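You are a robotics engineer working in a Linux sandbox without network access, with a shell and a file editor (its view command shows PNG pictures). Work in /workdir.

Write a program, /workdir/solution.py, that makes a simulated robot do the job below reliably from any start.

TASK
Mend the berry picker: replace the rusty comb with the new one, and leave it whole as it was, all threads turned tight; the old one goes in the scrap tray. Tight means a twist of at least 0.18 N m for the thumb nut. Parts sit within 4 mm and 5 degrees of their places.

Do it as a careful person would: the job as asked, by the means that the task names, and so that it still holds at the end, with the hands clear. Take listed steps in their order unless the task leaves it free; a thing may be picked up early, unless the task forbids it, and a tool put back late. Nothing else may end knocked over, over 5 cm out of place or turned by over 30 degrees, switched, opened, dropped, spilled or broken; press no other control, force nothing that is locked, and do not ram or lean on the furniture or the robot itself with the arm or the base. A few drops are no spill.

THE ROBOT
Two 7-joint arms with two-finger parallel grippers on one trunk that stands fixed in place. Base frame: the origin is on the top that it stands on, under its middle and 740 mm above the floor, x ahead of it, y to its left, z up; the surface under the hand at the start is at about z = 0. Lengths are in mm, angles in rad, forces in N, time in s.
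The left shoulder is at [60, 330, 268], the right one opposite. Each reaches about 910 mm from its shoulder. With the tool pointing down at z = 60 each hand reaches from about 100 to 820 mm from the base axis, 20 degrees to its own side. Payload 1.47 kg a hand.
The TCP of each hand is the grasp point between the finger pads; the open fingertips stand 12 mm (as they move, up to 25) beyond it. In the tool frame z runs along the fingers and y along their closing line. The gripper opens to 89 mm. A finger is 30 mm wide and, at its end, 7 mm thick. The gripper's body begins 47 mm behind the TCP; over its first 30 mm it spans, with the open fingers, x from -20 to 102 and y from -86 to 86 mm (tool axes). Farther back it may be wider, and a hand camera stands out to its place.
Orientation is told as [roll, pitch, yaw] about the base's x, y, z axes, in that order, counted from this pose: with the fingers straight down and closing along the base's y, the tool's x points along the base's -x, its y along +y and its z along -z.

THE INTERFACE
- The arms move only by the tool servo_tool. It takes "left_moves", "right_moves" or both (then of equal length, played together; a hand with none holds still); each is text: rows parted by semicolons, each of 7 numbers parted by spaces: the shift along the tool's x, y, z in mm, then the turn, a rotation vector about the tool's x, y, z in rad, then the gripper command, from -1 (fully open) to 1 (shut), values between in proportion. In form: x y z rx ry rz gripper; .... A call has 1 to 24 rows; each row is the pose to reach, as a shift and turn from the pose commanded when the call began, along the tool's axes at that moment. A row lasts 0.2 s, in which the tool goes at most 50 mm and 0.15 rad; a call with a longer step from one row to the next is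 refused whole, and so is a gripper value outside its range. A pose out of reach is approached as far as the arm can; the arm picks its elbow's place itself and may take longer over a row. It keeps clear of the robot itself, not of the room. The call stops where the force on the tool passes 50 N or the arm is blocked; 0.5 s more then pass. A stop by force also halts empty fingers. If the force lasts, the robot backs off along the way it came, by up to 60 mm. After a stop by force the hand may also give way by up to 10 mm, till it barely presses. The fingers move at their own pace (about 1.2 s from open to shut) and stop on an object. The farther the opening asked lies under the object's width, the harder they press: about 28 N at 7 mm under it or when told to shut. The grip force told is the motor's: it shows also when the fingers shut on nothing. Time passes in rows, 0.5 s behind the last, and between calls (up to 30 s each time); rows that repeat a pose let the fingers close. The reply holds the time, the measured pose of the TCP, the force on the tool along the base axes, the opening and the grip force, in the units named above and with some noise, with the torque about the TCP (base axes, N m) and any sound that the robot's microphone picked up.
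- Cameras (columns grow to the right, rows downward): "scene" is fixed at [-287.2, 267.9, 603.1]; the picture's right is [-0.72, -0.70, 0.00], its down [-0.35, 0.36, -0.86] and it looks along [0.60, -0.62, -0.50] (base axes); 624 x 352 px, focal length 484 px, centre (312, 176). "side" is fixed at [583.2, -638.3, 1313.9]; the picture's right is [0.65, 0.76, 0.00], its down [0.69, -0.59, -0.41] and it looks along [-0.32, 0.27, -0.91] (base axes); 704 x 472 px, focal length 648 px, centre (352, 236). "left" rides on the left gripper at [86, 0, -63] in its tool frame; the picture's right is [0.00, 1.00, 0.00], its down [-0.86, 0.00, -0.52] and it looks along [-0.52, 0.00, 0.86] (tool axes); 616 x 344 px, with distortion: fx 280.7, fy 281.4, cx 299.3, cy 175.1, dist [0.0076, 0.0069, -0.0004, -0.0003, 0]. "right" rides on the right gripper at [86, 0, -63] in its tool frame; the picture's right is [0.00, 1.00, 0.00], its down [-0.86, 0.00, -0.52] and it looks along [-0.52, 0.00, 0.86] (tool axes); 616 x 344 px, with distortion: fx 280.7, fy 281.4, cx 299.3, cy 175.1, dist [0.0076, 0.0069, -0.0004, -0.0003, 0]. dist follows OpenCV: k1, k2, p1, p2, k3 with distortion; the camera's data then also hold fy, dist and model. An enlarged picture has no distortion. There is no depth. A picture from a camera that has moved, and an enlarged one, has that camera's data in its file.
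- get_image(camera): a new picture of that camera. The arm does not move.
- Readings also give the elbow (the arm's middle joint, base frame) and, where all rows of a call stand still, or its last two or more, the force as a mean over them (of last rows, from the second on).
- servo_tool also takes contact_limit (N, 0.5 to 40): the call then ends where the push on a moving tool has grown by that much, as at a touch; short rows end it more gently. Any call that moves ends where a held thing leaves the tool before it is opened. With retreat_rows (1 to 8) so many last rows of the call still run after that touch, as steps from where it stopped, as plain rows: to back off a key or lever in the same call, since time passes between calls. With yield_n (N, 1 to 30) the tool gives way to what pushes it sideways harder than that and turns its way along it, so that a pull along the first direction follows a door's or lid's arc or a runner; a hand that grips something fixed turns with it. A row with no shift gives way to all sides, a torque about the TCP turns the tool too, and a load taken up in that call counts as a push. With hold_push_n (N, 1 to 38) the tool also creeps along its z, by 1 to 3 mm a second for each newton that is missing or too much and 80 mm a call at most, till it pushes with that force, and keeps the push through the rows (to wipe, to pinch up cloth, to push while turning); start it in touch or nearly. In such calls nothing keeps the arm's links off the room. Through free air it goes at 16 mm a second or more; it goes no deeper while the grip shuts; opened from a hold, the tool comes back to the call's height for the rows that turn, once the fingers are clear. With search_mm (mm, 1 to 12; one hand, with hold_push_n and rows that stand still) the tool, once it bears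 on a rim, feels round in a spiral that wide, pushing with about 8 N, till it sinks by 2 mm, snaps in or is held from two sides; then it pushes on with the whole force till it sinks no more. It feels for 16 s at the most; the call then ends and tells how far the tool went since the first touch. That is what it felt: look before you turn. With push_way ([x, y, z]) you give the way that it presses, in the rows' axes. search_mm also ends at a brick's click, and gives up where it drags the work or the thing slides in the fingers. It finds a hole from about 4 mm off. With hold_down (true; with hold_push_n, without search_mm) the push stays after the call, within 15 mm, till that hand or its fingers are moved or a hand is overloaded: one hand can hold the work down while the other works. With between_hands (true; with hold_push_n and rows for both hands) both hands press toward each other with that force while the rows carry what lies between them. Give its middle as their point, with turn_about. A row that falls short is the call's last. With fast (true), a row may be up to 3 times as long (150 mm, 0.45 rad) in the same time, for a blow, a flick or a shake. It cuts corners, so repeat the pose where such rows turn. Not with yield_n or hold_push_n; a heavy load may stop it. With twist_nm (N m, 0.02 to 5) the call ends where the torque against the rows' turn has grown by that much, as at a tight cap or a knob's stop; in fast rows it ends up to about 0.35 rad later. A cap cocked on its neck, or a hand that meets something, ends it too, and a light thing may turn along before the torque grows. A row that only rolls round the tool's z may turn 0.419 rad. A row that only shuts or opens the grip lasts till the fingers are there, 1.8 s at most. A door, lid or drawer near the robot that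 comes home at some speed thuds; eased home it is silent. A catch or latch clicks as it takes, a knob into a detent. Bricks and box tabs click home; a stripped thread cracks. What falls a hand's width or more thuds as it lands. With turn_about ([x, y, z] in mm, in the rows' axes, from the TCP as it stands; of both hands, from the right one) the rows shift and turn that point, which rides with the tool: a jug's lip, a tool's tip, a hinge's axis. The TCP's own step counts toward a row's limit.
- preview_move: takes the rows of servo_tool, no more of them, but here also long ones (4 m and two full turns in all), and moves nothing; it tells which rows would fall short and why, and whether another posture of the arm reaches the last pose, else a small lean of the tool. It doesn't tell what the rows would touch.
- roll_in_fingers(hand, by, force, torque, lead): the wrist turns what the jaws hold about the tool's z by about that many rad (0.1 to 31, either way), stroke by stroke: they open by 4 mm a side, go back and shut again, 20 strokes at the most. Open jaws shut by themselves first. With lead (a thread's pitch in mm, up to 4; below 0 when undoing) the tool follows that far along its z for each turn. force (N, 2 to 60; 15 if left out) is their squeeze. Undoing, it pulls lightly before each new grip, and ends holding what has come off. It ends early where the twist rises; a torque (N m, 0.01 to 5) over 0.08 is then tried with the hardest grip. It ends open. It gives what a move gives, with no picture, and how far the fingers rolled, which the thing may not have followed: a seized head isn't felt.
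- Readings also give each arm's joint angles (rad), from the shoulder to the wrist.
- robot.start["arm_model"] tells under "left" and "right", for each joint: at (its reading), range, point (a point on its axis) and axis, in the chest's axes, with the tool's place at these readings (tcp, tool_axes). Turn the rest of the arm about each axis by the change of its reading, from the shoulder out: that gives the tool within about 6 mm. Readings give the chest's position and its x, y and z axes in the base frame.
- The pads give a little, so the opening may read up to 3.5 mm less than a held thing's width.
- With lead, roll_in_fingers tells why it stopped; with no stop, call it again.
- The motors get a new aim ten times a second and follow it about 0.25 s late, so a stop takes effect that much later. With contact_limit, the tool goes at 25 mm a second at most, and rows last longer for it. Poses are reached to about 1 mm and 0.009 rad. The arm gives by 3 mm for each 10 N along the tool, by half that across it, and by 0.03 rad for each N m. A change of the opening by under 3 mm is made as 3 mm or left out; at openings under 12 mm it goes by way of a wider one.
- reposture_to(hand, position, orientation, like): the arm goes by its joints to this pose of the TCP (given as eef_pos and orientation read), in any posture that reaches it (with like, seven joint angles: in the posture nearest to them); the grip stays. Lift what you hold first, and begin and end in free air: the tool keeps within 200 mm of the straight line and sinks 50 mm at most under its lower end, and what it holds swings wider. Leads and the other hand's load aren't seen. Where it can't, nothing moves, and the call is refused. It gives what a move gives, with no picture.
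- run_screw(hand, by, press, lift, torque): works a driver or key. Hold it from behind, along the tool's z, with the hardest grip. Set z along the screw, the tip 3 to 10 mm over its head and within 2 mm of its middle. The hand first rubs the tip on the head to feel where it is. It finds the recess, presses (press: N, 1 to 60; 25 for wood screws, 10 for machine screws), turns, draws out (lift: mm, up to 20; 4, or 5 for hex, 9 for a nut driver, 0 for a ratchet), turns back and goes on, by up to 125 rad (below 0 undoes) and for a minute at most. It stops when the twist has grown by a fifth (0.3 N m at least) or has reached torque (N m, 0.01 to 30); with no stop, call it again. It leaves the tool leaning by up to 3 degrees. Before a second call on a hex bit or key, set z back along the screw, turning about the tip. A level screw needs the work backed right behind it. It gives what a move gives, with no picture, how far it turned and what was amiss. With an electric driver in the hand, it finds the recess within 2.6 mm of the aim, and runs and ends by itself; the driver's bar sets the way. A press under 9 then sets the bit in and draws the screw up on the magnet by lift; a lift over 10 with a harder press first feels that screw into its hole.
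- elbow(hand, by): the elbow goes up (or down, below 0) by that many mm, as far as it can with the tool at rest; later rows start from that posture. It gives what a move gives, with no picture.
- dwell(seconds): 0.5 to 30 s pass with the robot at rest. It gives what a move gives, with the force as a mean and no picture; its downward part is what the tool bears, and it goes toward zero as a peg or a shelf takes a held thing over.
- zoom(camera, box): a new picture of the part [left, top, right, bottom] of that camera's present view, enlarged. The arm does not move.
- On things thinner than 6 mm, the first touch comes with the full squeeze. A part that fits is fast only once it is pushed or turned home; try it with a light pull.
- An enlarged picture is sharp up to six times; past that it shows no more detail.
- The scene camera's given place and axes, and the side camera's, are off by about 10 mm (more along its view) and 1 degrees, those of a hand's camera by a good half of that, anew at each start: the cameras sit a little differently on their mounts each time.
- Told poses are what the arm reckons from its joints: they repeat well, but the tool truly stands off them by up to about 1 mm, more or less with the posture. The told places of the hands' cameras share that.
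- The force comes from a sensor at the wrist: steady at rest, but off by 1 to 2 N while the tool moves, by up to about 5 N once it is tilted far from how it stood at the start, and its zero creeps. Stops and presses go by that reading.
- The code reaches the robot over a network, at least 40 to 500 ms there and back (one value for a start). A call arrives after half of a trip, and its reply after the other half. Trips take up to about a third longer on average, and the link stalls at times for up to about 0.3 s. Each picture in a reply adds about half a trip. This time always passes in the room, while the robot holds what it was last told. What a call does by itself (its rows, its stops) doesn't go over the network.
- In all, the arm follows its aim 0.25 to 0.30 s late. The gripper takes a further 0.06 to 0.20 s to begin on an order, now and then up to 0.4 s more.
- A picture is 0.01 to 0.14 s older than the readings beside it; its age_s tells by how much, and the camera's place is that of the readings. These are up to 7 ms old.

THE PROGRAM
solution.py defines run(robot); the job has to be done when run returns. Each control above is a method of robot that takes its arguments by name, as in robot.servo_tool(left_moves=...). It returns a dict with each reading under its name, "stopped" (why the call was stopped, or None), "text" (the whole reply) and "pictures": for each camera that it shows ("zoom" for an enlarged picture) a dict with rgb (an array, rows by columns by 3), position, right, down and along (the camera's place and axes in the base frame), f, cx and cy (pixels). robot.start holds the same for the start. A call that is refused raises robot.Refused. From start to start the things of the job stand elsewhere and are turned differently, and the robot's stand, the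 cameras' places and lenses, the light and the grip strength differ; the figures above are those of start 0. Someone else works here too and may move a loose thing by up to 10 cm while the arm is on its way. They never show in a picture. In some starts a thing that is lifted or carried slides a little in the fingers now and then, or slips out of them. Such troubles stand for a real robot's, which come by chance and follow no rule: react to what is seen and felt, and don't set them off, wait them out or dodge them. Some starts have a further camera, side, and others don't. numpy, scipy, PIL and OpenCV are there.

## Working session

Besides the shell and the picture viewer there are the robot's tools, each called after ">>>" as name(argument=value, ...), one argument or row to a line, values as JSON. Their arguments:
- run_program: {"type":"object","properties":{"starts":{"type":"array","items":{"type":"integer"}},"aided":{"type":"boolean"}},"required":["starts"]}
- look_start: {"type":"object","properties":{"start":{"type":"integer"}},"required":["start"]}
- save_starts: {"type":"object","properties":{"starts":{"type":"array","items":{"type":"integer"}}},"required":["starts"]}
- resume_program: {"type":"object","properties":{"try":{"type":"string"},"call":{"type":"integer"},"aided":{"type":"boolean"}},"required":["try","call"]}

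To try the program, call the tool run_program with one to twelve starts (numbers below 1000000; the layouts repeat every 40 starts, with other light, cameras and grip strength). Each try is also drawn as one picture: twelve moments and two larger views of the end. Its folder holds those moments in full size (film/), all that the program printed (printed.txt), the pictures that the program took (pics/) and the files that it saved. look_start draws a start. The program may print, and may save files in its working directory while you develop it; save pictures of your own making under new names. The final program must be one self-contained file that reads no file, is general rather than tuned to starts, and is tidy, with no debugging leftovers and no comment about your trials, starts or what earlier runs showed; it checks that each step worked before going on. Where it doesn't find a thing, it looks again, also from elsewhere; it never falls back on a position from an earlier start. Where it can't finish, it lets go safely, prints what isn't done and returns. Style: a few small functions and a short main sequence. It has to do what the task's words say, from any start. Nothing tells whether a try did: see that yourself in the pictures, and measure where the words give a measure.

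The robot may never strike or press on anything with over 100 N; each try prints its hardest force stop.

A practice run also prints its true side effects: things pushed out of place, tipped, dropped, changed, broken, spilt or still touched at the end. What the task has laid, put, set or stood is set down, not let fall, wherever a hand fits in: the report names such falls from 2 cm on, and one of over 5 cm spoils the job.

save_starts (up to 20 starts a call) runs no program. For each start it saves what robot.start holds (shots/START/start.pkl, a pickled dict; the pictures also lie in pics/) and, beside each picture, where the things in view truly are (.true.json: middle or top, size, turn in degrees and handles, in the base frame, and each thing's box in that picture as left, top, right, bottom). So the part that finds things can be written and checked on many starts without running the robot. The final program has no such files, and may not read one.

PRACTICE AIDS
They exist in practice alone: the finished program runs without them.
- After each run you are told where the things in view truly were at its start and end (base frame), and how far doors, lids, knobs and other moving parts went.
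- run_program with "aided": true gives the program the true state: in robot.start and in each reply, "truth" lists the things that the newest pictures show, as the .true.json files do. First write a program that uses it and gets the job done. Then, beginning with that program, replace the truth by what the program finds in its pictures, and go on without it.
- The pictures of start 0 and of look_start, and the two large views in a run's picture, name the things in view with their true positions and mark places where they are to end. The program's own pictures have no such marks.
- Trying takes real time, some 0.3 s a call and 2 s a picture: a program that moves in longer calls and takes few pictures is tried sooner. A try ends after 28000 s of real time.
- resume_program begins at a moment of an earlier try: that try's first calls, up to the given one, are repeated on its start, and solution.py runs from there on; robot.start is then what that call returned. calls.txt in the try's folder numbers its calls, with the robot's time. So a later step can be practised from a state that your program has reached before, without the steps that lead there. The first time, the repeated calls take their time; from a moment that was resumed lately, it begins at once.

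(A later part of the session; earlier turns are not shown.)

```bash
cd /workdir && cat src/c_arm.py src/z_debug.py build.sh resume.sh lg.sh
```

```text
# ---------------------------------------------------------------- moving

class Arm:
    """One arm with its hand and camera; pos and rot are the pose that it was last told."""

    def __init__(self, robot, hand):
        self.robot, self.hand, self.side = robot, hand, 1 if hand == "left" else -1
        self.shoulder = np.array(robot.start["arm_model"][hand]["point"][0][:2])
        self.reply, self.grip, self.fix, self.ready = robot.start, -1.0, np.zeros(6), False
        self.held, self.offset, self.turn = None, None, None  # a part, its place in the tool's axes, the tool's yaw from its own
        self.pos, self.rot = self.measured()
        self.first = (self.pos, self.rot, robot.start["pictures"][hand])

    def read(self, name):
        return np.array(self.reply[f"{self.hand}_{name}"], float)

    def measured(self):
        return self.read("eef_pos"), Rotation.from_euler("xyz", self.read("orientation")) * DOWN

    @property
    def yaw(self):
        return (self.rot * DOWN).as_euler("xyz")[2]

    def rest(self):
        self.reply = self.robot.dwell(seconds=0.5)

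    def take_stock(self):
        """Comes to rest and counts on from the measured pose."""
        self.rest()
        self.pos, self.rot = self.measured()

    def polar(self, pos, yaw):
        """Reach, bearing and height from the shoulder, and the wrist's turn, whose stop is at 0."""
        dx, dy = pos[:2] - self.shoulder
        return np.array([np.hypot(dx, dy), np.arctan2(dy, dx), pos[2], (yaw - np.arctan2(dy, dx)) % TURN])

    def path(self, pos, yaw, pitch, step):
        """Poses that lead round the shoulder to the goal and keep the wrist off its stop."""
        start = np.r_[self.polar(self.pos, self.yaw), (self.rot * DOWN).as_euler("xyz")[1]]
        goal = np.r_[self.polar(np.array(pos), yaw), pitch]
        reach, bearing, rise, wrist, tilt = goal - start
        length = np.linalg.norm([reach, bearing * max(start[0], goal[0]), rise])
        count = int(max(length / step, np.hypot(bearing + wrist, tilt) / 0.13)) + 1
        return [(np.r_[self.shoulder + r * heading(b), z], attitude(b + w, t))
                for r, b, z, w, t in np.linspace(start, goal, count + 1)[1:]]

    def moves(self, poses, grips=None):
        back = self.rot.inv()
        rows = [[*back.apply(pos - self.pos), *(back * rot).as_rotvec(), grip]
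                for (pos, rot), grip in zip(poses, grips or itertools.repeat(self.grip))]
        return {self.hand + "_moves": "; ".join(" ".join(f"{value:.4f}" for value in row) for row in rows)}

    def run(self, poses, grips=None, **options):
        """Goes through the poses; tells whether it got to the last one."""
        for i in range(0, len(poses), 24):
            self.reply = self.robot.servo_tool(**self.moves(poses[i:i + 24], grips), **options)
            self.pos, self.rot = poses[i:i + 24][-1]
            pos, rot = self.measured()
            if self.reply["stopped"] or np.linalg.norm(pos - self.pos) > 4 or (rot * self.rot.inv()).magnitude() > 0.05:
                log('  stop', self.hand, brief(self))  #D
                self.take_stock()
                return False
        return True

    def go(self, pos, yaw, pitch=0.0):
        if not self.run(self.path(pos, yaw, pitch, 30 if self.held else 45)):
            raise Trouble(f"the {self.hand} hand did not get to {np.round(pos)}")

    def go_exactly(self, pos, yaw):
        for _ in range(3):
            self.go(pos, yaw)
            self.take_stock()
            log('  exact', (self.pos - pos).round(2), (self.rot * attitude(yaw).inv()).as_rotvec().round(3))  #D
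            if np.linalg.norm((self.pos - pos)[:2]) < 0.45 and (self.rot * attitude(yaw).inv()).magnitude() < 0.007:
                return

    def line(self, pos, step):
        count = int(np.linalg.norm(pos - self.pos) / step) + 1
        return [(point, self.rot) for point in np.linspace(self.pos, pos, count + 1)[1:]]

    def to_height(self, z):
        if not self.run(self.line(np.r_[self.pos[:2], z], 30)):
            raise Trouble(f"the {self.hand} hand did not get to a height of {z:.0f}")

    def feel_to(self, z, step, force=3.0):
        """Moves up or down until something resists; tells whether the way was free."""
        free = abs(z - self.pos[2]) < 0.1 or self.run(self.line(np.r_[self.pos[:2], z], step), contact_limit=force)
        log('  feel', round(z, 1), free, brief(self))  #D
        return free

    def jaws(self, opening):
        self.grip = max(-1.0, 1 - opening / 44.4)
        self.run([(self.pos, self.rot)] * 2)

    def holding(self):
        return self.held is not None and self.grip > 0 and abs(self.read("width") - self.held.width) < 3

    def reaches(self, pos, yaw):
        """Whether the hand can get to this pose from above."""
        if not 0.25 < self.polar(pos, yaw)[3] < TURN - 0.25:
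            return False
        poses = self.path([*pos[:2], CLEAR], yaw, 0.0, 45)[::-4][::-1] + [(pos, attitude(yaw))]
        return "fall short" not in self.robot.preview_move(**self.moves(poses))["text"]

    def swing(self, pos, yaw, joints):
        self.reply = self.robot.reposture_to(hand=self.hand, position=pos, orientation=[0, 0, yaw], like=joints)
        self.pos, self.rot = self.measured()

    def park(self):
        """Swings out to the side, with the bulge of the shoulder turned away from the table."""
        self.to_height(420)
        self.run(self.line(np.array([350, 600 * self.side, 420]), 45))
        self.swing([315, 837 * self.side, 420], -1.07 * self.side, [1.55, -0.35, -2.6, 1.3, 0, 1.5, 1.0])
        self.ready = False

    def get_ready(self):
        """Takes a posture with the elbow up and the wrist in the middle of its range."""
        self.to_height(420)
        self.swing([350, 200 * self.side, 400], np.pi, [0.4, -0.5, 0, 2.0, 0, 1.5, 0.4])
        self.ready = True

    def look(self):
        self.rest()
        return View(self.robot.get_image(camera=self.hand)["pictures"][self.hand], self.fix)

    def look_out(self, x, y):
        """A wide view of the table from high up."""
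        self.to_height(max(self.pos[2], 300))
        self.grip = self.grip if self.held else -1.0
        self.go([x, y, 380], np.pi, 0.3)
        return self.look()

    def look_at(self, points, window):
        """An enlarged view of each point."""
        self.rest()
        (pos, rot), (first_pos, first_rot, first_picture) = self.measured(), self.first
        views = []
        for point in points:
            corners = point + (window + 6) * np.array([[1, 1, 0], [1, -1, 0], [-1, 1, 0], [-1, -1, 0]])
            pixels = View(first_picture, self.fix).pixels((first_rot * rot.inv()).apply(corners - pos) + first_pos)
            size = np.array(first_picture["rgb"].shape[1::-1])
            box = np.r_[np.clip(pixels.min(0), 0, size - 20), np.clip(pixels.max(0), 20, size)]
            views.append(View(self.robot.zoom(camera=self.hand, box=[int(v) for v in box])["pictures"]["zoom"], self.fix))
            keep(views[-1], point)  #D
        return views


# ---- debugging aids (not in the final program)
import pickle as _pickle
np.set_printoptions(suppress=True, linewidth=220)
_LOG = open('log.txt', 'w'); _S = {'n': 0, 'calls': 0, 't': 0, 'truth': None}
def log(*a):
    print('%4d %6.1f' % (_S['calls'], _S['t']), *a, file=_LOG, flush=True)
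_RESUME = None   # (state file, step number)
def _parts(): return dict(new=NEW_COMB, old=OLD_COMB, n0=NUTS[0], n1=NUTS[1], handle=HANDLE, hood=HOOD, tray=TRAY, studs=STUDS, picker=PICKER)
def step(name, L):
    k = _S['step'] = _S.get('step', -1) + 1
    if _RESUME and k < _RESUME[1]: return False
    log('==', k, name)
    arms = [(a.hand, a.fix, a.grip, (a.first[0], a.first[1].as_quat(), a.first[2]), a.shoulder) for a in (L['arm'], L['other'])]
    _pickle.dump(dict(arms=arms, table=L['table'] and L['table'].__dict__, calls=_S['calls'],
                      parts={n: {f: getattr(p, f) for f in ('pose', 'level', 'spot', 'mounted', 'missed')} for n, p in _parts().items()}), open('state%02d.pkl' % k, 'wb'))
    return True
def restore(robot, arm, other, table):
    if not _RESUME: return arm, other, table
    d = _pickle.load(open(_RESUME[0], 'rb')); out = []
    for hand, fix, grip, first, shoulder in d['arms']:
        a = arm if arm.hand == hand else other
        a.fix, a.grip, a.first, a.shoulder = fix, grip, (first[0], Rotation.from_quat(first[1]), first[2]), shoulder; a.take_stock(); out.append(a)
    table = Table.__new__(Table); table.__dict__.update(d['table'])
    for n, p in _parts().items(): p.__dict__.update(d['parts'][n])
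    out[0].ready = True
    return *out, table
def dbg_breakaway(arm):
    for nut in NUTS:
        take_hold(arm, nut, 1); arm.rest(); t0 = arm.read('ft_torque')[2]; out = []
        for k in range(10):
            arm.run([(arm.pos, Rotation.from_euler('z', 0.04) * arm.rot)] * 3); out.append((round(arm.read('ft_torque')[2] - t0, 2), float(arm.read('width'))))
        log('  BREAK', [o[0] for o in out], [o[1] for o in out][::3])
        arm.jaws(36); arm.to_height(CLEAR)
def brief(arm):
    r, h = arm.reply, arm.hand
    ex = [l for l in r['text'].split('\n') if not l.startswith(('left_', 'right_', 'chest', 'time_s')) and 'joints allow' not in l]
    return f"{r[h+'_eef_pos']} {r[h+'_orientation']} F{r[h+'_force']} T{r[h+'_ft_torque']} w{r[h+'_width']} g{r[h+'_finger_force']} " + ' | '.join(ex)
def keep(view, point):
    _S['n'] += 1
    _pickle.dump(dict(pic=view.picture, eye=view.eye, axes=view.axes, point=point, call=_S['calls']), open('z%04d.pkl' % _S['calls'], 'wb'))
class _Spy:
    def __init__(self, robot): 
        self.robot, self.start, self.Refused = robot, dict(robot.start), robot.Refused
        if _RESUME: self.start['pictures'] = dict(left=None, right=None); _S['calls'] = _pickle.load(open(_RESUME[0], 'rb'))['calls']
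    def __getattr__(self, name):
        def call(**kw):
            _S['calls'] += 1
            r = getattr(self.robot, name)(**kw)
            _S['t'] = r.get('time_s', _S['t'])
            if r.get('truth'):
                T = {}
                for t in r['truth']:
                    if 'centre' in t and not t['name'].startswith(('berry', 'picker leaf')):
                        k = (t['name'], tuple(t['centre']), t['yaw'], t['tilt'])
                        if k not in _S.setdefault('seen', set()): _S['seen'].add(k); log('     TRUE', *k)
            if 'sound' in r.get('text', '') or 'thud' in r.get('text', ''): log('     SOUND', [l for l in r['text'].split('\n') if 'sound' in l or 'thud' in l])
            return r
        return call
_run = run
def run(robot):
    import traceback
    try:
        _run(_Spy(robot))
    except Exception:
        log(traceback.format_exc()); print(traceback.format_exc()[-400:])
    log('== end')
#!/bin/bash
# ./build.sh dev|final
cd /workdir
if [ "$1" = final ]; then cat src/a_head.py src/b_see.py src/c_arm.py src/d_job.py | grep -v '#D$' > solution.py
else cat src/a_head.py src/b_see.py src/c_arm.py src/d_job.py src/z_debug.py $2 > solution.py; fi
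python3 -m py_compile solution.py && wc -l solution.py
#!/bin/bash
# ./resume.sh 019_start0 step  -> builds solution.py that resumes at that step, prints the call
cd /workdir; f=/workdir/runs/$1/state$(printf %02d $2).pkl
echo "_RESUME = ('$f', $2)" > /tmp/extra.py; [ -n "$3" ] && cat $3 >> /tmp/extra.py; ./build.sh dev /tmp/extra.py
python3 -c "import pickle;print('call',pickle.load(open('$f','rb'))['calls'])"
#!/bin/bash
# lg.sh run from-pattern [n] [width]
awk -v p="$2" '$0~p{f=1} f' /workdir/runs/$1/log.txt | grep -v -E ' spin |  stop |TRUE (picker leaf|scrap)' | sed -E 's/stopped in row/STOP/; s/the force on the tool changed by as much as was asked; the commanded pose now lies.*//; s/, / /g; s/ +/ /g' | cut -c1-${4:-170} | head -${3:-60}
```

```bash
cd /workdir && cat src/d_job.py
```

```text
# ---------------------------------------------------------------- finding

def lookouts(arm, part):
    """Wide views of the table, beginning near where the part was last seen."""
    near = -150 * arm.side if part.pose is None else part.pose[1]
    for x in (330, 260):
        for y in sorted(arm.side * np.arange(-150, 601, 150), key=lambda y: abs(y - near)):
            yield arm.look_out(x, y)


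def guesses(arm, part, levels=(0.0,)):
    """Poses and levels to try: where the part was last seen, then wherever a wide view shows its like."""
    if part.pose is not None:
        yield part.pose, part.level
    for view in lookouts(arm, part):
        keep(view, np.zeros(3))  #D
        found = [(score - level / 2000, pose, level) for level in levels
                 for score, pose in likely_poses(view, replace(part, level=level))]
        found.sort(key=lambda guess: -guess[0])
        log('  lookout', part.name, [(round(float(s), 2), p.round(2).tolist(), l) for s, p, l in found[:4]])  #D
        yield from ((pose, level) for score, pose, level in found[:4] if score > max(part.likeness, found[0][0] - 0.08))


def sight(arm, part, window):
    """Measures the part's pose from where the hand is; gives the camera's place and the holes, or None."""
    expected = part.rim_points()
    views = arm.look_at(expected, window)
    holes = holes_in(views, part, expected, window)
    if holes is None:
        return None
    part.pose = pose_between(holes, part.pose[2])
    return views[0].eye, holes


def close_in(arm, part, turn):
    """Comes down over a part in two looks, which also tell how high it lies; tells whether it is there."""
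    sightings, grip = [], part.level + part.grip[1]
    for z, window in ((max(CLEAR, grip + 110), 14), (grip + 50, 9)):
        arm.go([*grip_point(part, part.pose, 0)[:2], max(z, CLEAR + part.level / 2)], part.pose[2] + turn)
        sightings.append(arm.feel_to(z, 5, 5) and sight(arm, part, window))
        if not sightings[-1]:
            arm.to_height(max(arm.pos[2], CLEAR))
            return False
    rise = rise_of(sightings)
    log('  rise', part.name, part.level, rise)  #D
    if abs(rise) > 2.5:
        part.pose, part.level = pose_between(raised(*sightings[-1], rise), part.pose[2]), max(part.level + rise, 0)
    return True


def calibrate(arm, mark):
    """Looks at a pair of holes or studs from all sides, which shows how the camera truly sits."""
    pair, shots = mark.rim_points(), []
    for turn, z, back in ((2, 250, 0), (2, 180, 30), (1, 215, -20), (1, 280, -10), (0, 260, 60), (0, 175, 20)):
        yaw = mark.pose[2] + arm.side * turn * TURN / 4
        arm.go([*(mark.pose[:2] + back * heading(yaw)), z], yaw)
        shots.append([view.picture for view in arm.look_at(pair, 20)])
    fix = arm.fix
    for window in (20, 3):
        sightings = []
        for views in ([View(picture, fix) for picture in shot] for shot in shots):
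            holes = holes_in(views, mark, pair, window)
            if holes is not None:
                sightings.append([(view.picture, view.pixels(hole)) for view, hole in zip(views, holes)])
        if len(sightings) < 4:
            return False
        fix, pair = camera_fix(sightings, np.c_[pair[:, :2], [mark.top] * 2])
    arm.fix, STUDS.pose = fix, pose_between(pair, 0)
    return True


def sight_studs(arm, turn):
    """Measures the studs anew, as the sole has play in its frame."""
    yaw = STUDS.pose[2] + turn
    for back, z, window in ((20, CLEAR, 5), (0, CLEAR + 30, 8), (50, CLEAR, 12)):
        arm.go([*(STUDS.pose[:2] + back * heading(yaw)), z], yaw)
        if sight(arm, STUDS, window):
            return
    raise Trouble("the studs are not to be seen")


def seat_pose(part):
    return STUDS.pose + np.r_[part.aside * heading(STUDS.pose[2] + TURN / 4), 0]


def on_studs(arm, part):
    """Whether the part is seen in its place on the picker."""
    seat = seat_pose(part)
    arm.to_height(max(arm.pos[2], CLEAR + 30))
    arm.go([*(seat[:2] - 20 * heading(seat[2])), 300], seat[2])
    view = arm.look()
    keep(view, np.r_[seat[:2], part.seat])  #D
    log('  on studs', part.name, [(round(float(s), 2), (p - seat).round(2).tolist()) for s, p in likely_poses(view, replace(part, level=part.seat))[:4]])  #D
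    return any(score > 0.78 and np.linalg.norm(part.rim_points(pose) - part.rim_points(seat), axis=1).max() < 11
               for score, pose in likely_poses(view, replace(part, level=part.seat)))


def find_tray(arm):
    for view in lookouts(arm, TRAY):
        keep(view, np.zeros(3))  #D
        log('  lookout tray', [(round(float(s), 2), p.round(2).tolist()) for s, p in likely_poses(view, TRAY)[:1]])  #D
        pose = best_pose([view], TRAY)
        if pose is not None:
            TRAY.pose = pose
            return
    raise Trouble("the scrap tray is not to be found")


class Table:
    """A map of the free table."""

    def __init__(self, views):
        free = np.max([view.plan(colours(view)["table"], GRID, 0) for view in views], 0) > 0.5
        free = ndimage.binary_opening(ndimage.median_filter(free, 3), iterations=3) & (GRID[..., 0] > 85)
        self.room = ndimage.distance_transform_edt(np.pad(free, 1))[1:-1, 1:-1] * CELL
        self.taken = []

    def room_at(self, point):
        i, j = np.clip((point - GRID[0, 0]) / CELL, 0, np.array(GRID.shape[:2]) - 1).astype(int)
        return self.room[i, j]

    def reserve(self, arm, part):
        """A pose for the part on free table, in easy reach and near the picker."""
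        reach = np.linalg.norm(GRID - arm.shoulder, axis=2)
        spare = np.min([self.room - part.room, reach - 260, 640 - reach]
                       + [np.linalg.norm(GRID - spot, axis=2) - radius - part.radius for spot, radius in self.taken], 0)
        merit = 100 * np.minimum(spare, 6) - np.linalg.norm(GRID - STUDS.pose[:2], axis=2)
        best = np.unravel_index(np.argmax(merit), merit.shape)
        if spare[best] < -15:
            raise Trouble(f"there is no room for the {part.name}")
        self.taken.append((GRID[best], part.radius))
        yaw = STUDS.pose[2] + arm.polar(np.r_[GRID[best], 0], 0)[1] - arm.polar(STUDS.pose, 0)[1]
        log('  spot', part.name, GRID[best], round(yaw, 2), spare[best].round())  #D
        return np.r_[GRID[best] - part.middle * heading(yaw), yaw]


# ---------------------------------------------------------------- taking

def grip_point(part, pose, level):
    return np.r_[pose[:2] + part.grip[0] * heading(pose[2]), level + part.grip[1]]


def way_to_hold(arm, table, part):
    """The turn and skew of the best grip in reach, or None. Jaws that come askew turn the part as they shut."""
    pos = grip_point(part, part.pose, part.level)

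    def cost(way):
        yaw = part.pose[2] + sum(way)
        camera_room = min(table.room_at(pos[:2] - 125 * heading(yaw)), 40)
        return 300 * abs(way[1]) - camera_room + 5 * abs(arm.polar(pos, yaw)[3] - np.pi) + 100 * part.missed.count(way)

    for turn, skew in sorted(itertools.product(part.turns, (0, 0.25, -0.25, 0.5, -0.5, 0.75, -0.75)), key=cost):
        if arm.reaches(pos, part.pose[2] + turn + skew):
            log('  way', part.name, round(turn, 2), skew)  #D
            return turn, skew
    return None


def grasp(arm, part, turn, skew=0.0):
    """Comes down round the part and shuts the jaws on it."""
    pos, yaw = grip_point(part, part.pose, part.level), part.pose[2] + turn + skew
    arm.jaws(part.width + (8 if part.mounted and part in NUTS else 15) + 65 * abs(skew))
    arm.go([*pos[:2], arm.pos[2]], yaw)
    arm.go_exactly(pos + [0, 0, 35], yaw)
    if not arm.feel_to(pos[2], 3) and arm.pos[2] > pos[2] + 3:
        part.missed += ((turn, skew),)
        raise Trouble(f"something is in the way at the {part.name}")
    arm.jaws(0)
    log('  grasp', part.name, brief(arm))  #D
    arm.held, arm.turn = part, turn
    arm.offset = attitude(turn).inv().apply([-part.grip[0], 0, -part.grip[1]])
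    if not arm.holding():
        raise Trouble(f"the jaws did not shut squarely on the {part.name}")


def check_hold(arm):
    """Measures, by its holes, how the part now sits in the fingers."""
    part = arm.held
    arm.take_stock()
    x, y, part.level = arm.pos + arm.rot.apply(arm.offset)
    part.pose = np.array([x, y, arm.yaw - arm.turn])
    expected = part.rim_points()
    views = arm.look_at(expected, 12)
    holes = holes_in(views, part, expected, 12)
    if not arm.holding():
        raise Trouble(f"the {part.name} has slipped out")
    if holes is not None:
        holes = raised(views[0].eye, holes, rise_of([(views[0].eye, holes)]))
        log('  in hand', part.name, arm.rot.inv().apply(holes - expected).round(2).tolist(), brief(arm))  #D
        arm.offset = arm.rot.inv().apply(holes.mean(0) - arm.pos) + [0, 0, part.top]
        arm.turn = wrap(arm.yaw - pose_between(holes, part.pose[2])[2])


def lift(arm):
    """Raises the held part to its travelling height."""
    arm.to_height(arm.held.travel + arm.offset[2])
    arm.held.mounted = False
    check_hold(arm)
    if arm.held.travel + arm.offset[2] > arm.pos[2] + 2:
        arm.to_height(arm.held.travel + arm.offset[2])


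def pick_up(arm, table, part):
    """Finds a loose part, on the table or on top of something, and lifts it."""
    for part.pose, part.level in guesses(arm, part, (0.0, HOOD.top + 6)):
        way = way_to_hold(arm, table, part)
        if way is None:
            continue
        arm.jaws(part.width + 20 + 55 * abs(way[1]))
        if close_in(arm, part, sum(way)):
            grasp(arm, part, *way)
            return lift(arm)
    raise Trouble(f"the {part.name} is not to be found within reach")


def draw_off(arm):
    """Draws the held part up along the studs, going on where it only scrapes."""
    top = STUDS.top + 2 - arm.held.hollow + arm.offset[2]
    if not any(arm.feel_to(top, 5, 8) for _ in range(4) if arm.holding()):
        raise Trouble(f"the {arm.held.name} did not come off the studs")
    lift(arm)


def turn_at_studs(arm, table, part):
    """The yaw of the tool, counted from the picker's, with which the part will be held there."""
    if part in NUTS:
        return nut_turn(arm)
    return (part.pose is not None and way_to_hold(arm, table, part) or part.turns)[0]


def lift_off(arm, table, part):
    part.pose, part.level = STUDS.pose, part.seat
    turn = turn_at_studs(arm, table, part)
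    sight_studs(arm, turn)
    part.pose = STUDS.pose
    grasp(arm, part, turn)
    draw_off(arm)


# ---------------------------------------------------------------- putting

def tool_pose(arm, pose, level):
    """The TCP and yaw that bring the held part to a pose, with its underside at that level."""
    yaw = pose[2] + arm.turn
    return np.r_[pose[:2], level] - attitude(yaw).apply(arm.offset), yaw


def lower(arm, level):
    """Lowers the held part until it bears; tells how far over this level that is."""
    z = level + arm.offset[2]
    if arm.pos[2] < z + 12 or arm.feel_to(z + 10, 4, 4):
        arm.feel_to(z - 4, 1.2)
    if not arm.holding():
        raise Trouble(f"the {arm.held.name} has slipped out")
    return arm.pos[2] - z


def release(arm, pose, level):
    part, arm.held = arm.held, None
    part.pose, part.level = pose, level
    arm.jaws(part.width + 9)
    arm.to_height(max(arm.pos[2], CLEAR))


def set_down(arm, pose, level, within):
    """Sets the held part down at a pose, unless it meets something on the way; tells whether it did."""
    arm.go(*tool_pose(arm, pose, arm.held.travel))
    check_hold(arm)
    if lower(arm, level) > within:
        lift(arm)
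        return False
    release(arm, pose, level)
    return True


def set_aside(arm, table):
    part = arm.held
    while part.spot is None or not set_down(arm, part.spot, 0.0, 12):
        part.spot = table.reserve(arm, part)


def lay_in_tray(arm, _):
    comb = arm.held
    for yaw in sorted(TRAY.pose[2] + np.arange(4) * TURN / 4, key=lambda yaw: abs(wrap(yaw + arm.turn - arm.yaw))):
        pose = np.r_[TRAY.pose[:2] + 36 * heading(yaw), yaw]
        if arm.reaches(*tool_pose(arm, pose, TRAY.top)):
            set_down(arm, pose, TRAY.top, 8)
            break
    find_tray(arm)
    if arm.held or np.linalg.norm(comb.pose[:2] - 36 * heading(comb.pose[2]) - TRAY.pose[:2]) > 20:
        raise Trouble(f"the {comb.name} is not in the tray")


def thread_on(arm, pose):
    """Lowers the held part's holes over the studs' tips; tells whether they went in."""
    tips = STUDS.top - arm.held.hollow
    if arm.held is NEW_COMB:  # the tines swing round behind the studs, well away from the robot
        over = np.r_[pose[:2] + 45 * heading(pose[2]), arm.pos[2]]
        arm.go(over, arm.polar(arm.pos, arm.yaw)[3] + arm.polar(over, 0)[1])
        arm.go(over, pose[2] + arm.turn)
    arm.go(*tool_pose(arm, pose, arm.held.travel))
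    check_hold(arm)
    arm.go(*tool_pose(arm, pose, tips + 9))
    arm.go_exactly(*tool_pose(arm, pose, tips + 3))
    if not arm.feel_to(tips - 5.5 + arm.offset[2], 1.0, 2.5) and arm.holding():
        arm.run([(arm.pos, arm.rot)] * 2, hold_push_n=6, search_mm=4)
        log('  search', brief(arm))  #D
        arm.take_stock()
    return arm.holding() and arm.pos[2] < tips - 4 + arm.offset[2]


def mount(arm, table):
    """Puts the held part on the studs. A nut comes to rest on the first turn of the thread."""
    part, pose = arm.held, seat_pose(arm.held)
    level = part.seat + THREAD * (part in NUTS)
    if part in NUTS:
        arm.turn = nut_turn(arm)
    if not (thread_on(arm, pose) and lower(arm, level) < 4):
        draw_off(arm)
        set_aside(arm, table)
        raise Trouble(f"the {part.name} did not go onto the studs")
    part.mounted = True
    release(arm, pose, level)


# ---------------------------------------------------------------- the nuts

def nut_turn(arm):
    """The tool's yaw, counted from the picker's, at which the fingers pass beside the handle."""
    return min((TURN / 4, -TURN / 4), key=lambda turn: abs(arm.polar(STUDS.pose, STUDS.pose[2] + turn)[3] - np.pi))


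def take_hold(arm, nut, way):
    """Takes a nut on its stud, with the wrist at the start of a stroke that way (1 is up)."""
    nut.pose = seat_pose(nut)
    arm.jaws(nut.width + 8)
    if not close_in(arm, nut, nut_turn(arm)):
        raise Trouble("the nut is not on its stud")
    grasp(arm, nut, nut_turn(arm) - way * STROKE / 2)
    arm.held = None


def spin(arm, nut, way, **options):
    """Three strokes that turn the nut up (1) or down (-1); tells whether nothing stopped them."""
    pos, rot, poses = arm.pos, arm.rot, []
    for _ in range(3):
        nut.level = np.clip(nut.level + way * LEAD * STROKE / TURN, nut.seat - 0.5, nut.seat + THREAD + 0.5)
        end = np.r_[pos[:2], nut.level + nut.grip[1]]
        turned = [Rotation.from_euler("z", way * (STROKE - 0.002) * k / 3) * rot for k in range(4)]
        poses += list(zip(np.linspace(pos, end, 4), turned)) + [(end, r) for r in turned[::-1]]
        pos = end
    arm.grip = 1 - (nut.width + 8) / 44.4
    free = arm.run(poses, ([1.0] * 4 + [arm.grip] * 4) * 3, **options)
    log('  spin', free, brief(arm))  #D
    return free


def comes_free(arm):
    """Pulls lightly at the nut; the hand stays up if it came along."""
    arm.jaws(0)
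    arm.rest()
    z, before = arm.pos[2], arm.read("force")[2]
    arm.to_height(z + 2.5)
    arm.rest()
    log('  pull', before, brief(arm))  #D
    if before - arm.read("force")[2] < 2.5 and arm.feel_to(z + 12, 2):
        return True
    arm.to_height(z)
    return False


def unscrew(arm, _, nut):
    take_hold(arm, nut, 1)
    for _ in range(16):
        if not spin(arm, nut, 1):
            break
        if nut.level > nut.seat + THREAD + 0.4 and comes_free(arm):
            arm.held = nut
            return lift(arm)
    raise Trouble("the nut does not come off")


def tighten(arm, nut):
    """Runs a nut down till it bears, then turns it with a twist well over the one asked for."""
    take_hold(arm, nut, -1)
    if all(spin(arm, nut, -1, twist_nm=0.12) for _ in range(15)) or nut.level > nut.seat + 2:
        raise Trouble("the nut did not come down on the handle")
    nut.level, firm = nut.seat, 0
    for _ in range(TRIES):
        arm.jaws(nut.width + 8)
        arm.go(grip_point(nut, nut.pose, nut.seat), nut.pose[2] + nut_turn(arm) + 0.4)
        arm.reply = arm.robot.roll_in_fingers(hand=arm.hand, by=0.8, force=30, torque=0.4, lead=LEAD)
        log('  roll', brief(arm))  #D
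        firm += "rose to the torque" in arm.reply["text"]
        arm.take_stock()
        if firm == 2:
            arm.grip = 1 - arm.read("width") / 44.4
            return arm.to_height(CLEAR)
    raise Trouble("the nut did not get tight")


# ---------------------------------------------------------------- the job

def remove(arm, table, part):
    """Takes a part off the picker, or from where it fell, and puts it away."""
    if not arm.held:
        (pick_up if not part.mounted else unscrew if part in NUTS else lift_off)(arm, table, part)
    (lay_in_tray if part is OLD_COMB else set_aside)(arm, table)


def fit(arm, table, part):
    """Fetches a part and puts it in its place on the picker."""
    if not (part.mounted or arm.held):
        sight_studs(arm, turn_at_studs(arm, table, part))
        pick_up(arm, table, part)
    if arm.held:
        mount(arm, table)
    if part in NUTS:
        tighten(arm, part)


def persist(step, arm, table, part):
    """Repeats a step until it works, seeing after each mishap what has become of the part."""
    for _ in range(TRIES):
        try:
            return step(arm, table, part)
        except Trouble as trouble:
            last = trouble
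            log('  TROUBLE', trouble, brief(arm))  #D
        if arm.holding():
            continue
        if arm.held:
            below = arm.pos + arm.rot.apply(arm.offset)
            part.pose, part.level, arm.held = np.r_[below[:2], arm.yaw - arm.turn], 0.0, None
        arm.jaws(max(arm.read("width"), part.width + 9))
        was_mounted, part.mounted = part.mounted, on_studs(arm, part)
        if part.mounted and not (was_mounted and part.level):
            part.level = part.seat + THREAD * (part in NUTS)
    raise last


def call_up(arm, other):
    """Parks the other arm and readies this one."""
    if not arm.ready:
        other.park()
        arm.get_ready()


def find_picker(arms):
    """Finds the picker; gives the arms, first the one that has it at the easier distance."""
    scout, other = sorted(arms, key=lambda arm: abs(arm.pos[1]))
    call_up(scout, other)
    for pose, _ in guesses(scout, PICKER):
        arm, other = sorted(arms, key=lambda arm: abs(arm.polar(pose, 0)[0] - 480))
        call_up(arm, other)
        PICKER.pose = pose
        if calibrate(arm, PICKER):
            return arm, other
        call_up(*sorted(arms, key=lambda arm: arm is not scout))
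    raise Trouble("the picker is not to be found")


def survey(arm):
    """Notes where the new comb and the tray lie, and keeps room free for the parts that come off."""
    views = [arm.look_out(330, arm.side * y) for y in (-150, 50, 250)]
    table = Table(views)
    NEW_COMB.pose = NEW_COMB.spot = best_pose(views, NEW_COMB)
    TRAY.pose = best_pose(views, TRAY)
    log('  survey', NEW_COMB.pose, TRAY.pose)  #D
    for part in (HOOD, HANDLE, *NUTS):
        part.spot = table.reserve(arm, part)
    return table


def scrap(arm, other, table):
    """Lays the rusty comb in the tray, with the other arm if the tray is beyond this one."""
    helper = TRAY.pose is None or arm.polar(TRAY.pose, 0)[0] > 700
    if helper:
        call_up(other, arm)
        if not (calibrate(other, STUDS) or calibrate(other, STUDS)):
            raise Trouble(f"the {other.hand} hand's camera does not find the studs")
    find_tray(other if helper else arm)
    persist(remove, other if helper else arm, table, OLD_COMB)
    call_up(arm, other)


def let_go(arm):
    """Sets down what the hand holds right where it is, and lifts the hand clear."""
    if arm.holding():
        arm.feel_to(arm.offset[2] - 4, 2)
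    arm.held = None
    arm.jaws(arm.read("width") + 9)
    arm.feel_to(max(arm.pos[2], 300), 5, 10)


def run(robot):
    arms = arm, other = [Arm(robot, "left"), Arm(robot, "right")]
    table = None
    if step('survey', locals()):
        arm, other = find_picker(arms)
        table = survey(arm)
    arm, other, table = restore(robot, arm, other, table)
    for part in (*NUTS, HANDLE, HOOD):
        if step(part.name + ' off', locals()):
            persist(remove, arm, table, part)
    if step('scrap', locals()):
        on_studs(arm, OLD_COMB)  #D
        scrap(arm, other, table)
        on_studs(arm, OLD_COMB)  #D
    for part in (NEW_COMB, HOOD, HANDLE, *NUTS):
        if step(part.name + ' on', locals()):
            persist(fit, arm, table, part)
            on_studs(arm, part)  #D
    if step('test', locals()):
        dbg_breakaway(arm)
    arm.look_out(330, 0)
```

```bash
cd /workdir; for r in runs/022_start*; do echo "=== $r"; grep -E 'TROUBLE|BREAK| search' $r/log.txt | cut -c1-200; done
```

```text
=== runs/022_start42
 188  376.4   TROUBLE the left hand did not get to [291. 182. 190.] [297.2, 124.6, 189.7] [0.002, 0.004, 1.545] F[-0.1, 0.5, -0.1] T[-0.09, -0.01, -0.01] w0.0 g22.3 
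 535 1052.6   TROUBLE the hood did not go onto the studs [189.0, 94.9, 190.5] [-0.003, 0.0, 0.263] F[-0.5, 0.3, 0.2] T[-0.06, -0.09, 0.0] w23.6 g0.1 
 602 1149.8   TROUBLE the hood did not go onto the studs [190.7, 95.9, 191.2] [-0.003, -0.003, 0.258] F[-0.4, 0.0, 0.6] T[-0.01, -0.06, -0.01] w23.6 g0.1 
 654 1228.0   search [208.5, -97.9, 100.9] [-0.009, 0.005, 0.0] F[0.4, -1.7, 0.0] T[0.03, -0.04, 0.09] w14.0 g28.1 
 745 1384.4   search [169.0, -145.2, 118.9] [-0.002, 0.005, 1.551] F[-1.0, 3.7, 9.6] T[-0.13, 0.08, 0.01] w26.8 g27.9 the left tool went since the first touch: [0.0, 0.0, 0.0]
 831 1633.0   search [170.8, -50.3, 118.3] [0.01, 0.021, 1.537] F[-8.4, -6.0, 6.1] T[-0.35, 0.13, 0.0] w28.8 g27.9 the left tool went since the first touch: [1.5, 1.9, 0.1]
 914 1877.7   BREAK [np.float64(-0.18), np.float64(-0.13), np.float64(-0.21), np.float64(-0.07), np.float64(-0.13), np.float64(-0.05), np.float64(-0.09), np.float64(-0.1), np.float64(-0.08), np.float6
 942 1920.9   BREAK [np.float64(-0.12), np.float64(-0.06), np.float64(-0.24), np.float64(-0.35), np.float64(-0.46), np.float64(-0.49), np.float64(-0.4), np.float64(-0.33), np.float64(-0.3), np.float64
=== runs/022_start43
 242  612.7   TROUBLE the rusty comb did not come off the studs [220.0, 250.1, 79.0] [0.003, 0.002, -1.566] F[-1.3, 0.0, -2.3] T[0.12, 0.03, 0.14] w32.8 g27.7 
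 245  616.1   TROUBLE the right hand did not get to [ 216. -194.  139.] [248.0, 184.4, 88.9] [-0.004, 0.003, -1.581] F[0.2, -1.0, 0.7] T[0.13, 0.0, -0.01] w0.0 g20.9 
 269  660.1   TROUBLE the rusty comb did not come off the studs [221.0, 249.9, 81.5] [0.0, 0.007, -1.578] F[-0.4, -0.5, -2.5] T[0.05, -0.02, 0.0] w32.8 g27.7 
 272  663.2   TROUBLE the right hand did not get to [ 216. -194.  139.] [243.1, 197.7, 86.8] [0.0, 0.004, -1.586] F[-0.3, -0.9, 0.6] T[0.1, -0.09, 0.0] w0.0 g21.6 
 296  707.7   TROUBLE the rusty comb did not come off the studs [220.5, 251.3, 71.2] [-0.007, 0.002, -1.576] F[-2.7, -1.3, -1.2] T[0.08, 0.04, 0.12] w32.3 g27.2 
=== runs/022_start45
 242  519.5   TROUBLE the rusty comb did not come off the studs [218.8, 250.2, 90.2] [0.007, -0.005, -1.558] F[-0.3, -0.4, -2.5] T[0.05, -0.06, 0.2] w33.3 g27.8 
 245  522.0   TROUBLE the right hand did not get to [ 414. -166.  139.] [283.2, 192.5, 98.4] [-0.007, -0.003, -1.543] F[0.1, 0.2, 0.0] T[-0.02, 0.01, 0.01] w0.0 g22.4 
 371  709.6   TROUBLE the rusty comb is not to be found within reach [258.9, -600.5, 378.8] [0.0, 0.302, 3.14] F[0.4, 0.2, 0.6] T[-0.01, 0.08, 0.0] w88.8 g0.0 
 507  913.7   TROUBLE the rusty comb is not to be found within reach [258.8, -600.6, 379.4] [-0.001, 0.302, 3.14] F[0.3, 0.2, 0.2] T[0.0, 0.05, 0.0] w88.8 g0.1 
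=== runs/022_start48
 429  789.9   TROUBLE the handle has slipped out [385.0, -18.1, 179.9] [0.0, -0.002, 0.53] F[0.4, 0.8, 0.6] T[-0.13, 0.05, -0.03] w0.0 g22.5 
 528  929.1   search [168.7, -146.2, 118.5] [-0.009, 0.002, 1.574] F[2.1, 2.5, 0.7] T[-0.04, 0.17, -0.03] w27.3 g27.4 
 692 1349.5   BREAK [np.float64(-0.24), np.float64(-0.15), np.float64(-0.19), np.float64(-0.15), np.float64(-0.22), np.float64(-0.15), np.float64(-0.13), np.float64(-0.17), np.float64(-0.14), np.float
 724 1390.3   BREAK [np.float64(-0.42), np.float64(-0.3), np.float64(-0.3), np.float64(-0.31), np.float64(-0.33), np.float64(-0.23), np.float64(-0.26), np.float64(-0.26), np.float64(-0.18), np.float64
=== runs/022_start49
 189  437.4   TROUBLE the right hand did not get to [262. 249. 190.] [265.8, 249.8, 190.6] [-0.003, 0.002, 0.009] F[-1.1, 0.2, 0.1] T[-0.04, -0.16, 0.01] w27.9 g0.0 
 258  534.5   TROUBLE the rusty comb did not come off the studs [218.4, 248.9, 81.8] [-0.005, -0.003, 1.581] F[-4.5, 0.0, -1.8] T[-0.12, -0.01, -0.06] w32.6 g28.3 
 261  537.0   TROUBLE the right hand did not get to [ 309. -148.  139.] [267.5, 180.1, 91.1] [-0.004, 0.0, 1.648] F[-1.2, 0.4, 0.6] T[-0.06, -0.17, 0.0] w0.0 g17.6 
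 291  582.0   TROUBLE the rusty comb did not come off the studs [218.8, 247.8, 79.0] [-0.009, 0.002, -1.573] F[-4.8, -0.2, -2.4] T[-0.16, -0.02, 0.16] w32.6 g27.9 
 294  584.5   TROUBLE the right hand did not get to [ 309. -148.  139.] [263.9, 184.7, 90.3] [0.01, 0.002, -1.511] F[-1.2, 0.7, 0.1] T[-0.1, -0.18, 0.0] w0.0 g22.6 
 323  624.2   TROUBLE the rusty comb did not come off the studs [218.6, 247.9, 79.5] [-0.002, -0.002, -1.564] F[-4.1, 0.2, -2.5] T[-0.12, -0.09, 0.11] w33.3 g28.1 
=== runs/022_start54
 262  536.6   TROUBLE the right hand did not get to [ 274. -510.  140.] [296.5, -477.6, 140.2] [0.005, 0.003, -1.325] F[0.4, 0.3, 0.3] T[-0.03, 0.06, -0.01] w0.0 g22.1 
 300  589.5   TROUBLE something is in the way at the rusty comb [348.2, -427.5, 40.3] [0.004, 0.002, 1.915] F[0.3, 0.3, 1.2] T[-0.05, 0.07, -0.01] w46.9 g1.0 
 328  632.6   TROUBLE something is in the way at the rusty comb [348.0, -429.0, 40.5] [0.007, 0.005, -1.227] F[1.4, 0.4, 1.2] T[-0.07, 0.06, 0.01] w46.9 g0.0 
 356  669.3   TROUBLE something is in the way at the rusty comb [349.0, -428.7, 40.2] [-0.004, -0.002, -1.473] F[1.8, 0.5, 1.2] T[-0.02, 0.13, 0.0] w62.6 g0.0 
 386  706.1   TROUBLE something is in the way at the rusty comb [350.9, -429.1, 40.3] [-0.003, 0.004, -0.997] F[0.9, 0.3, 1.1] T[-0.04, 0.12, -0.01] w62.6 g0.0 
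=== runs/022_start58
 558 1063.4   search [171.6, -54.4, 117.6] [0.007, 0.002, 1.555] F[-10.0, 3.9, 8.0] T[0.08, 0.28, 0.01] w28.5 g27.9 
 641 1301.6   BREAK [np.float64(-0.29), np.float64(-0.16), np.float64(-0.15), np.float64(-0.17), np.float64(-0.18), np.float64(-0.19), np.float64(-0.12), np.float64(-0.09), np.float64(-0.11), np.float
 673 1341.7   BREAK [np.float64(-0.11), np.float64(-0.11), np.float64(-0.03), np.float64(0.05), np.float64(-0.27), np.float64(-0.4), np.float64(-0.44), np.float64(-0.46), np.float64(-0.3), np.float64(
=== runs/022_start61
  91  252.1   TROUBLE the thumb nut has slipped out [432.6, -417.7, 56.9] [-0.004, -0.002, 2.557] F[0.1, -0.2, 0.1] T[0.03, 0.02, 0.01] w0.0 g22.5 
 112  296.0   TROUBLE the jaws did not shut squarely on the thumb nut [432.4, -417.6, 28.1] [0.002, 0.0, -2.155] F[0.1, -0.2, 0.0] T[0.04, 0.02, 0.01] w0.0 g22.3 
 160  391.2   TROUBLE the right hand did not get to [219. 296. 232.] [222.0, 298.6, 228.4] [0.002, -0.008, -1.575] F[0.2, -0.1, 0.4] T[0.02, 0.05, 0.0] w36.7 g0.1 
=== runs/022_start62
=== runs/022_start65
 564 1041.2   search [170.8, -52.3, 117.3] [0.007, 0.005, 1.578] F[0.1, -0.6, 0.5] T[0.03, 0.01, -0.01] w28.7 g27.7 
 639 1241.3   BREAK [np.float64(-0.25), np.float64(-0.16), np.float64(-0.24), np.float64(-0.19), np.float64(-0.09), np.float64(-0.13), np.float64(-0.14), np.float64(-0.16), np.float64(-0.1), np.float6
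 669 1278.8   BREAK [np.float64(-0.07), np.float64(0.0), np.float64(-0.02), np.float64(-0.24), np.float64(-0.37), np.float64(-0.37), np.float64(-0.35), np.float64(-0.31), np.float64(-0.3), np.float64(
=== runs/022_start74
 394  682.5   TROUBLE there is no room for the new comb [429.7, 279.3, 139.9] [0.001, 0.002, 2.374] F[0.0, 0.3, -1.5] T[-0.01, -0.02, -0.02] w32.0 g27.9 
 411  717.4   search [182.1, -111.6, 127.7] [0.0, 0.0, 1.325] F[1.7, 1.2, 4.3] T[0.18, -0.01, -0.11] w32.0 g28.4 the left tool went since the first touch: [0.0, -1.1, 0.0]
 429  742.0   TROUBLE the new comb did not go onto the studs [428.9, 280.1, 190.1] [0.0, -0.003, 2.372] F[-0.5, 0.2, 0.4] T[-0.02, -0.05, -0.02] w41.6 g0.0 
 785 1392.6   BREAK [np.float64(-0.08), np.float64(-0.09), np.float64(-0.04), np.float64(-0.19), np.float64(-0.33), np.float64(-0.28), np.float64(-0.26), np.float64(-0.16), np.float64(-0.32), np.float
 815 1429.6   BREAK [np.float64(-0.24), np.float64(-0.22), np.float64(-0.22), np.float64(-0.16), np.float64(-0.15), np.float64(-0.14), np.float64(-0.11), np.float64(-0.1), np.float64(-0.03), np.float6
=== runs/022_start75
```

```bash
cd /workdir && for r in runs/022_start*; do echo "=== $r"; grep -E ' rise ' $r/log.txt | awk '{printf "%s %s %s|", $4, $(NF-1), $NF}'; echo; done; ls runs/022_start49 | head -30; ls runs/022_start49/film
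```

```text
=== runs/022_start42
thumb 84 0.0|thumb 0.0 0.25|thumb 84 0.0|new 0.0 1.25|hood 0.0 0.5|hood 0.0 0.5|hood 0.0 0.25|handle 0.0 0.75|thumb 0.0 1.0|thumb 90.0 0.5|thumb 0.0 0.5|thumb 90.0 0.5|thumb 84 1.25|thumb 84 1.0|
=== runs/022_start43
thumb 84 -1.0|thumb 84 -1.0|
=== runs/022_start45
thumb 84 -0.5|thumb 84 -0.5|
=== runs/022_start48
thumb 84 0.0|thumb 84 1.5|new 0.0 0.0|hood 0.0 -0.25|handle 0.0 0.25|handle 0.0 0.25|thumb 0.0 0.5|thumb 90.0 -0.5|thumb 0.0 0.75|thumb 90.0 -0.5|thumb 84 2.0|thumb 84 0.5|
=== runs/022_start49
thumb 84 0.5|thumb 84 0.5|
=== runs/022_start54
thumb 84 -0.25|thumb 84 -0.5|rusty 0.0 3.5|rusty 3.5 -0.25|rusty 3.5 0.0|rusty 3.5 -0.5|
=== runs/022_start58
thumb 84 -0.5|thumb 84 1.25|new 0.0 -0.25|hood 0.0 0.0|handle 0.0 -0.25|thumb 0.0 0.75|thumb 90.0 -0.5|thumb 0.0 0.5|thumb 90.0 1.75|thumb 84 0.5|thumb 84 -0.75|
=== runs/022_start61
thumb 84 0.5|thumb 0.0 -1.25|thumb 0.0 0.5|
=== runs/022_start62

=== runs/022_start65
thumb 84 0.5|thumb 84 0.0|new 0.0 0.25|hood 0.0 0.75|handle 0.0 0.75|thumb 0.0 1.25|thumb 90.0 2.75|thumb 0.0 1.25|thumb 90.0 0.75|thumb 84 0.5|thumb 84 -0.5|
=== runs/022_start74
thumb 84 0.5|thumb 84 2.75|new 0.0 -0.25|new 0.0 0.0|hood 0.0 0.25|handle 0.0 0.5|thumb 0.0 2.5|thumb 90.0 -0.5|thumb 0.0 1.25|thumb 90.0 0.75|thumb 84 0.5|thumb 84 1.25|
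=== runs/022_start75

calls.txt
film
film.png
log.txt
pics
printed.txt
solution.py
state00.pkl
state01.pkl
state02.pkl
state03.pkl
state04.pkl
state05.pkl
z0009.pkl
z0012.pkl
z0013.pkl
z0016.pkl
z0017.pkl
z0020.pkl
z0021.pkl
z0024.pkl
z0025.pkl
z0028.pkl
z0029.pkl
z0032.pkl
z0033.pkl
z0051.pkl
z0055.pkl
z0083.pkl
z0088.pkl
00_0s.png
01_28s.png
02_52s.png
03_88s.png
04_121s.png
05_155s.png
06_205s.png
07_258s.png
08_327s.png
09_408s.png
10_509s.png
11_624s.png
```

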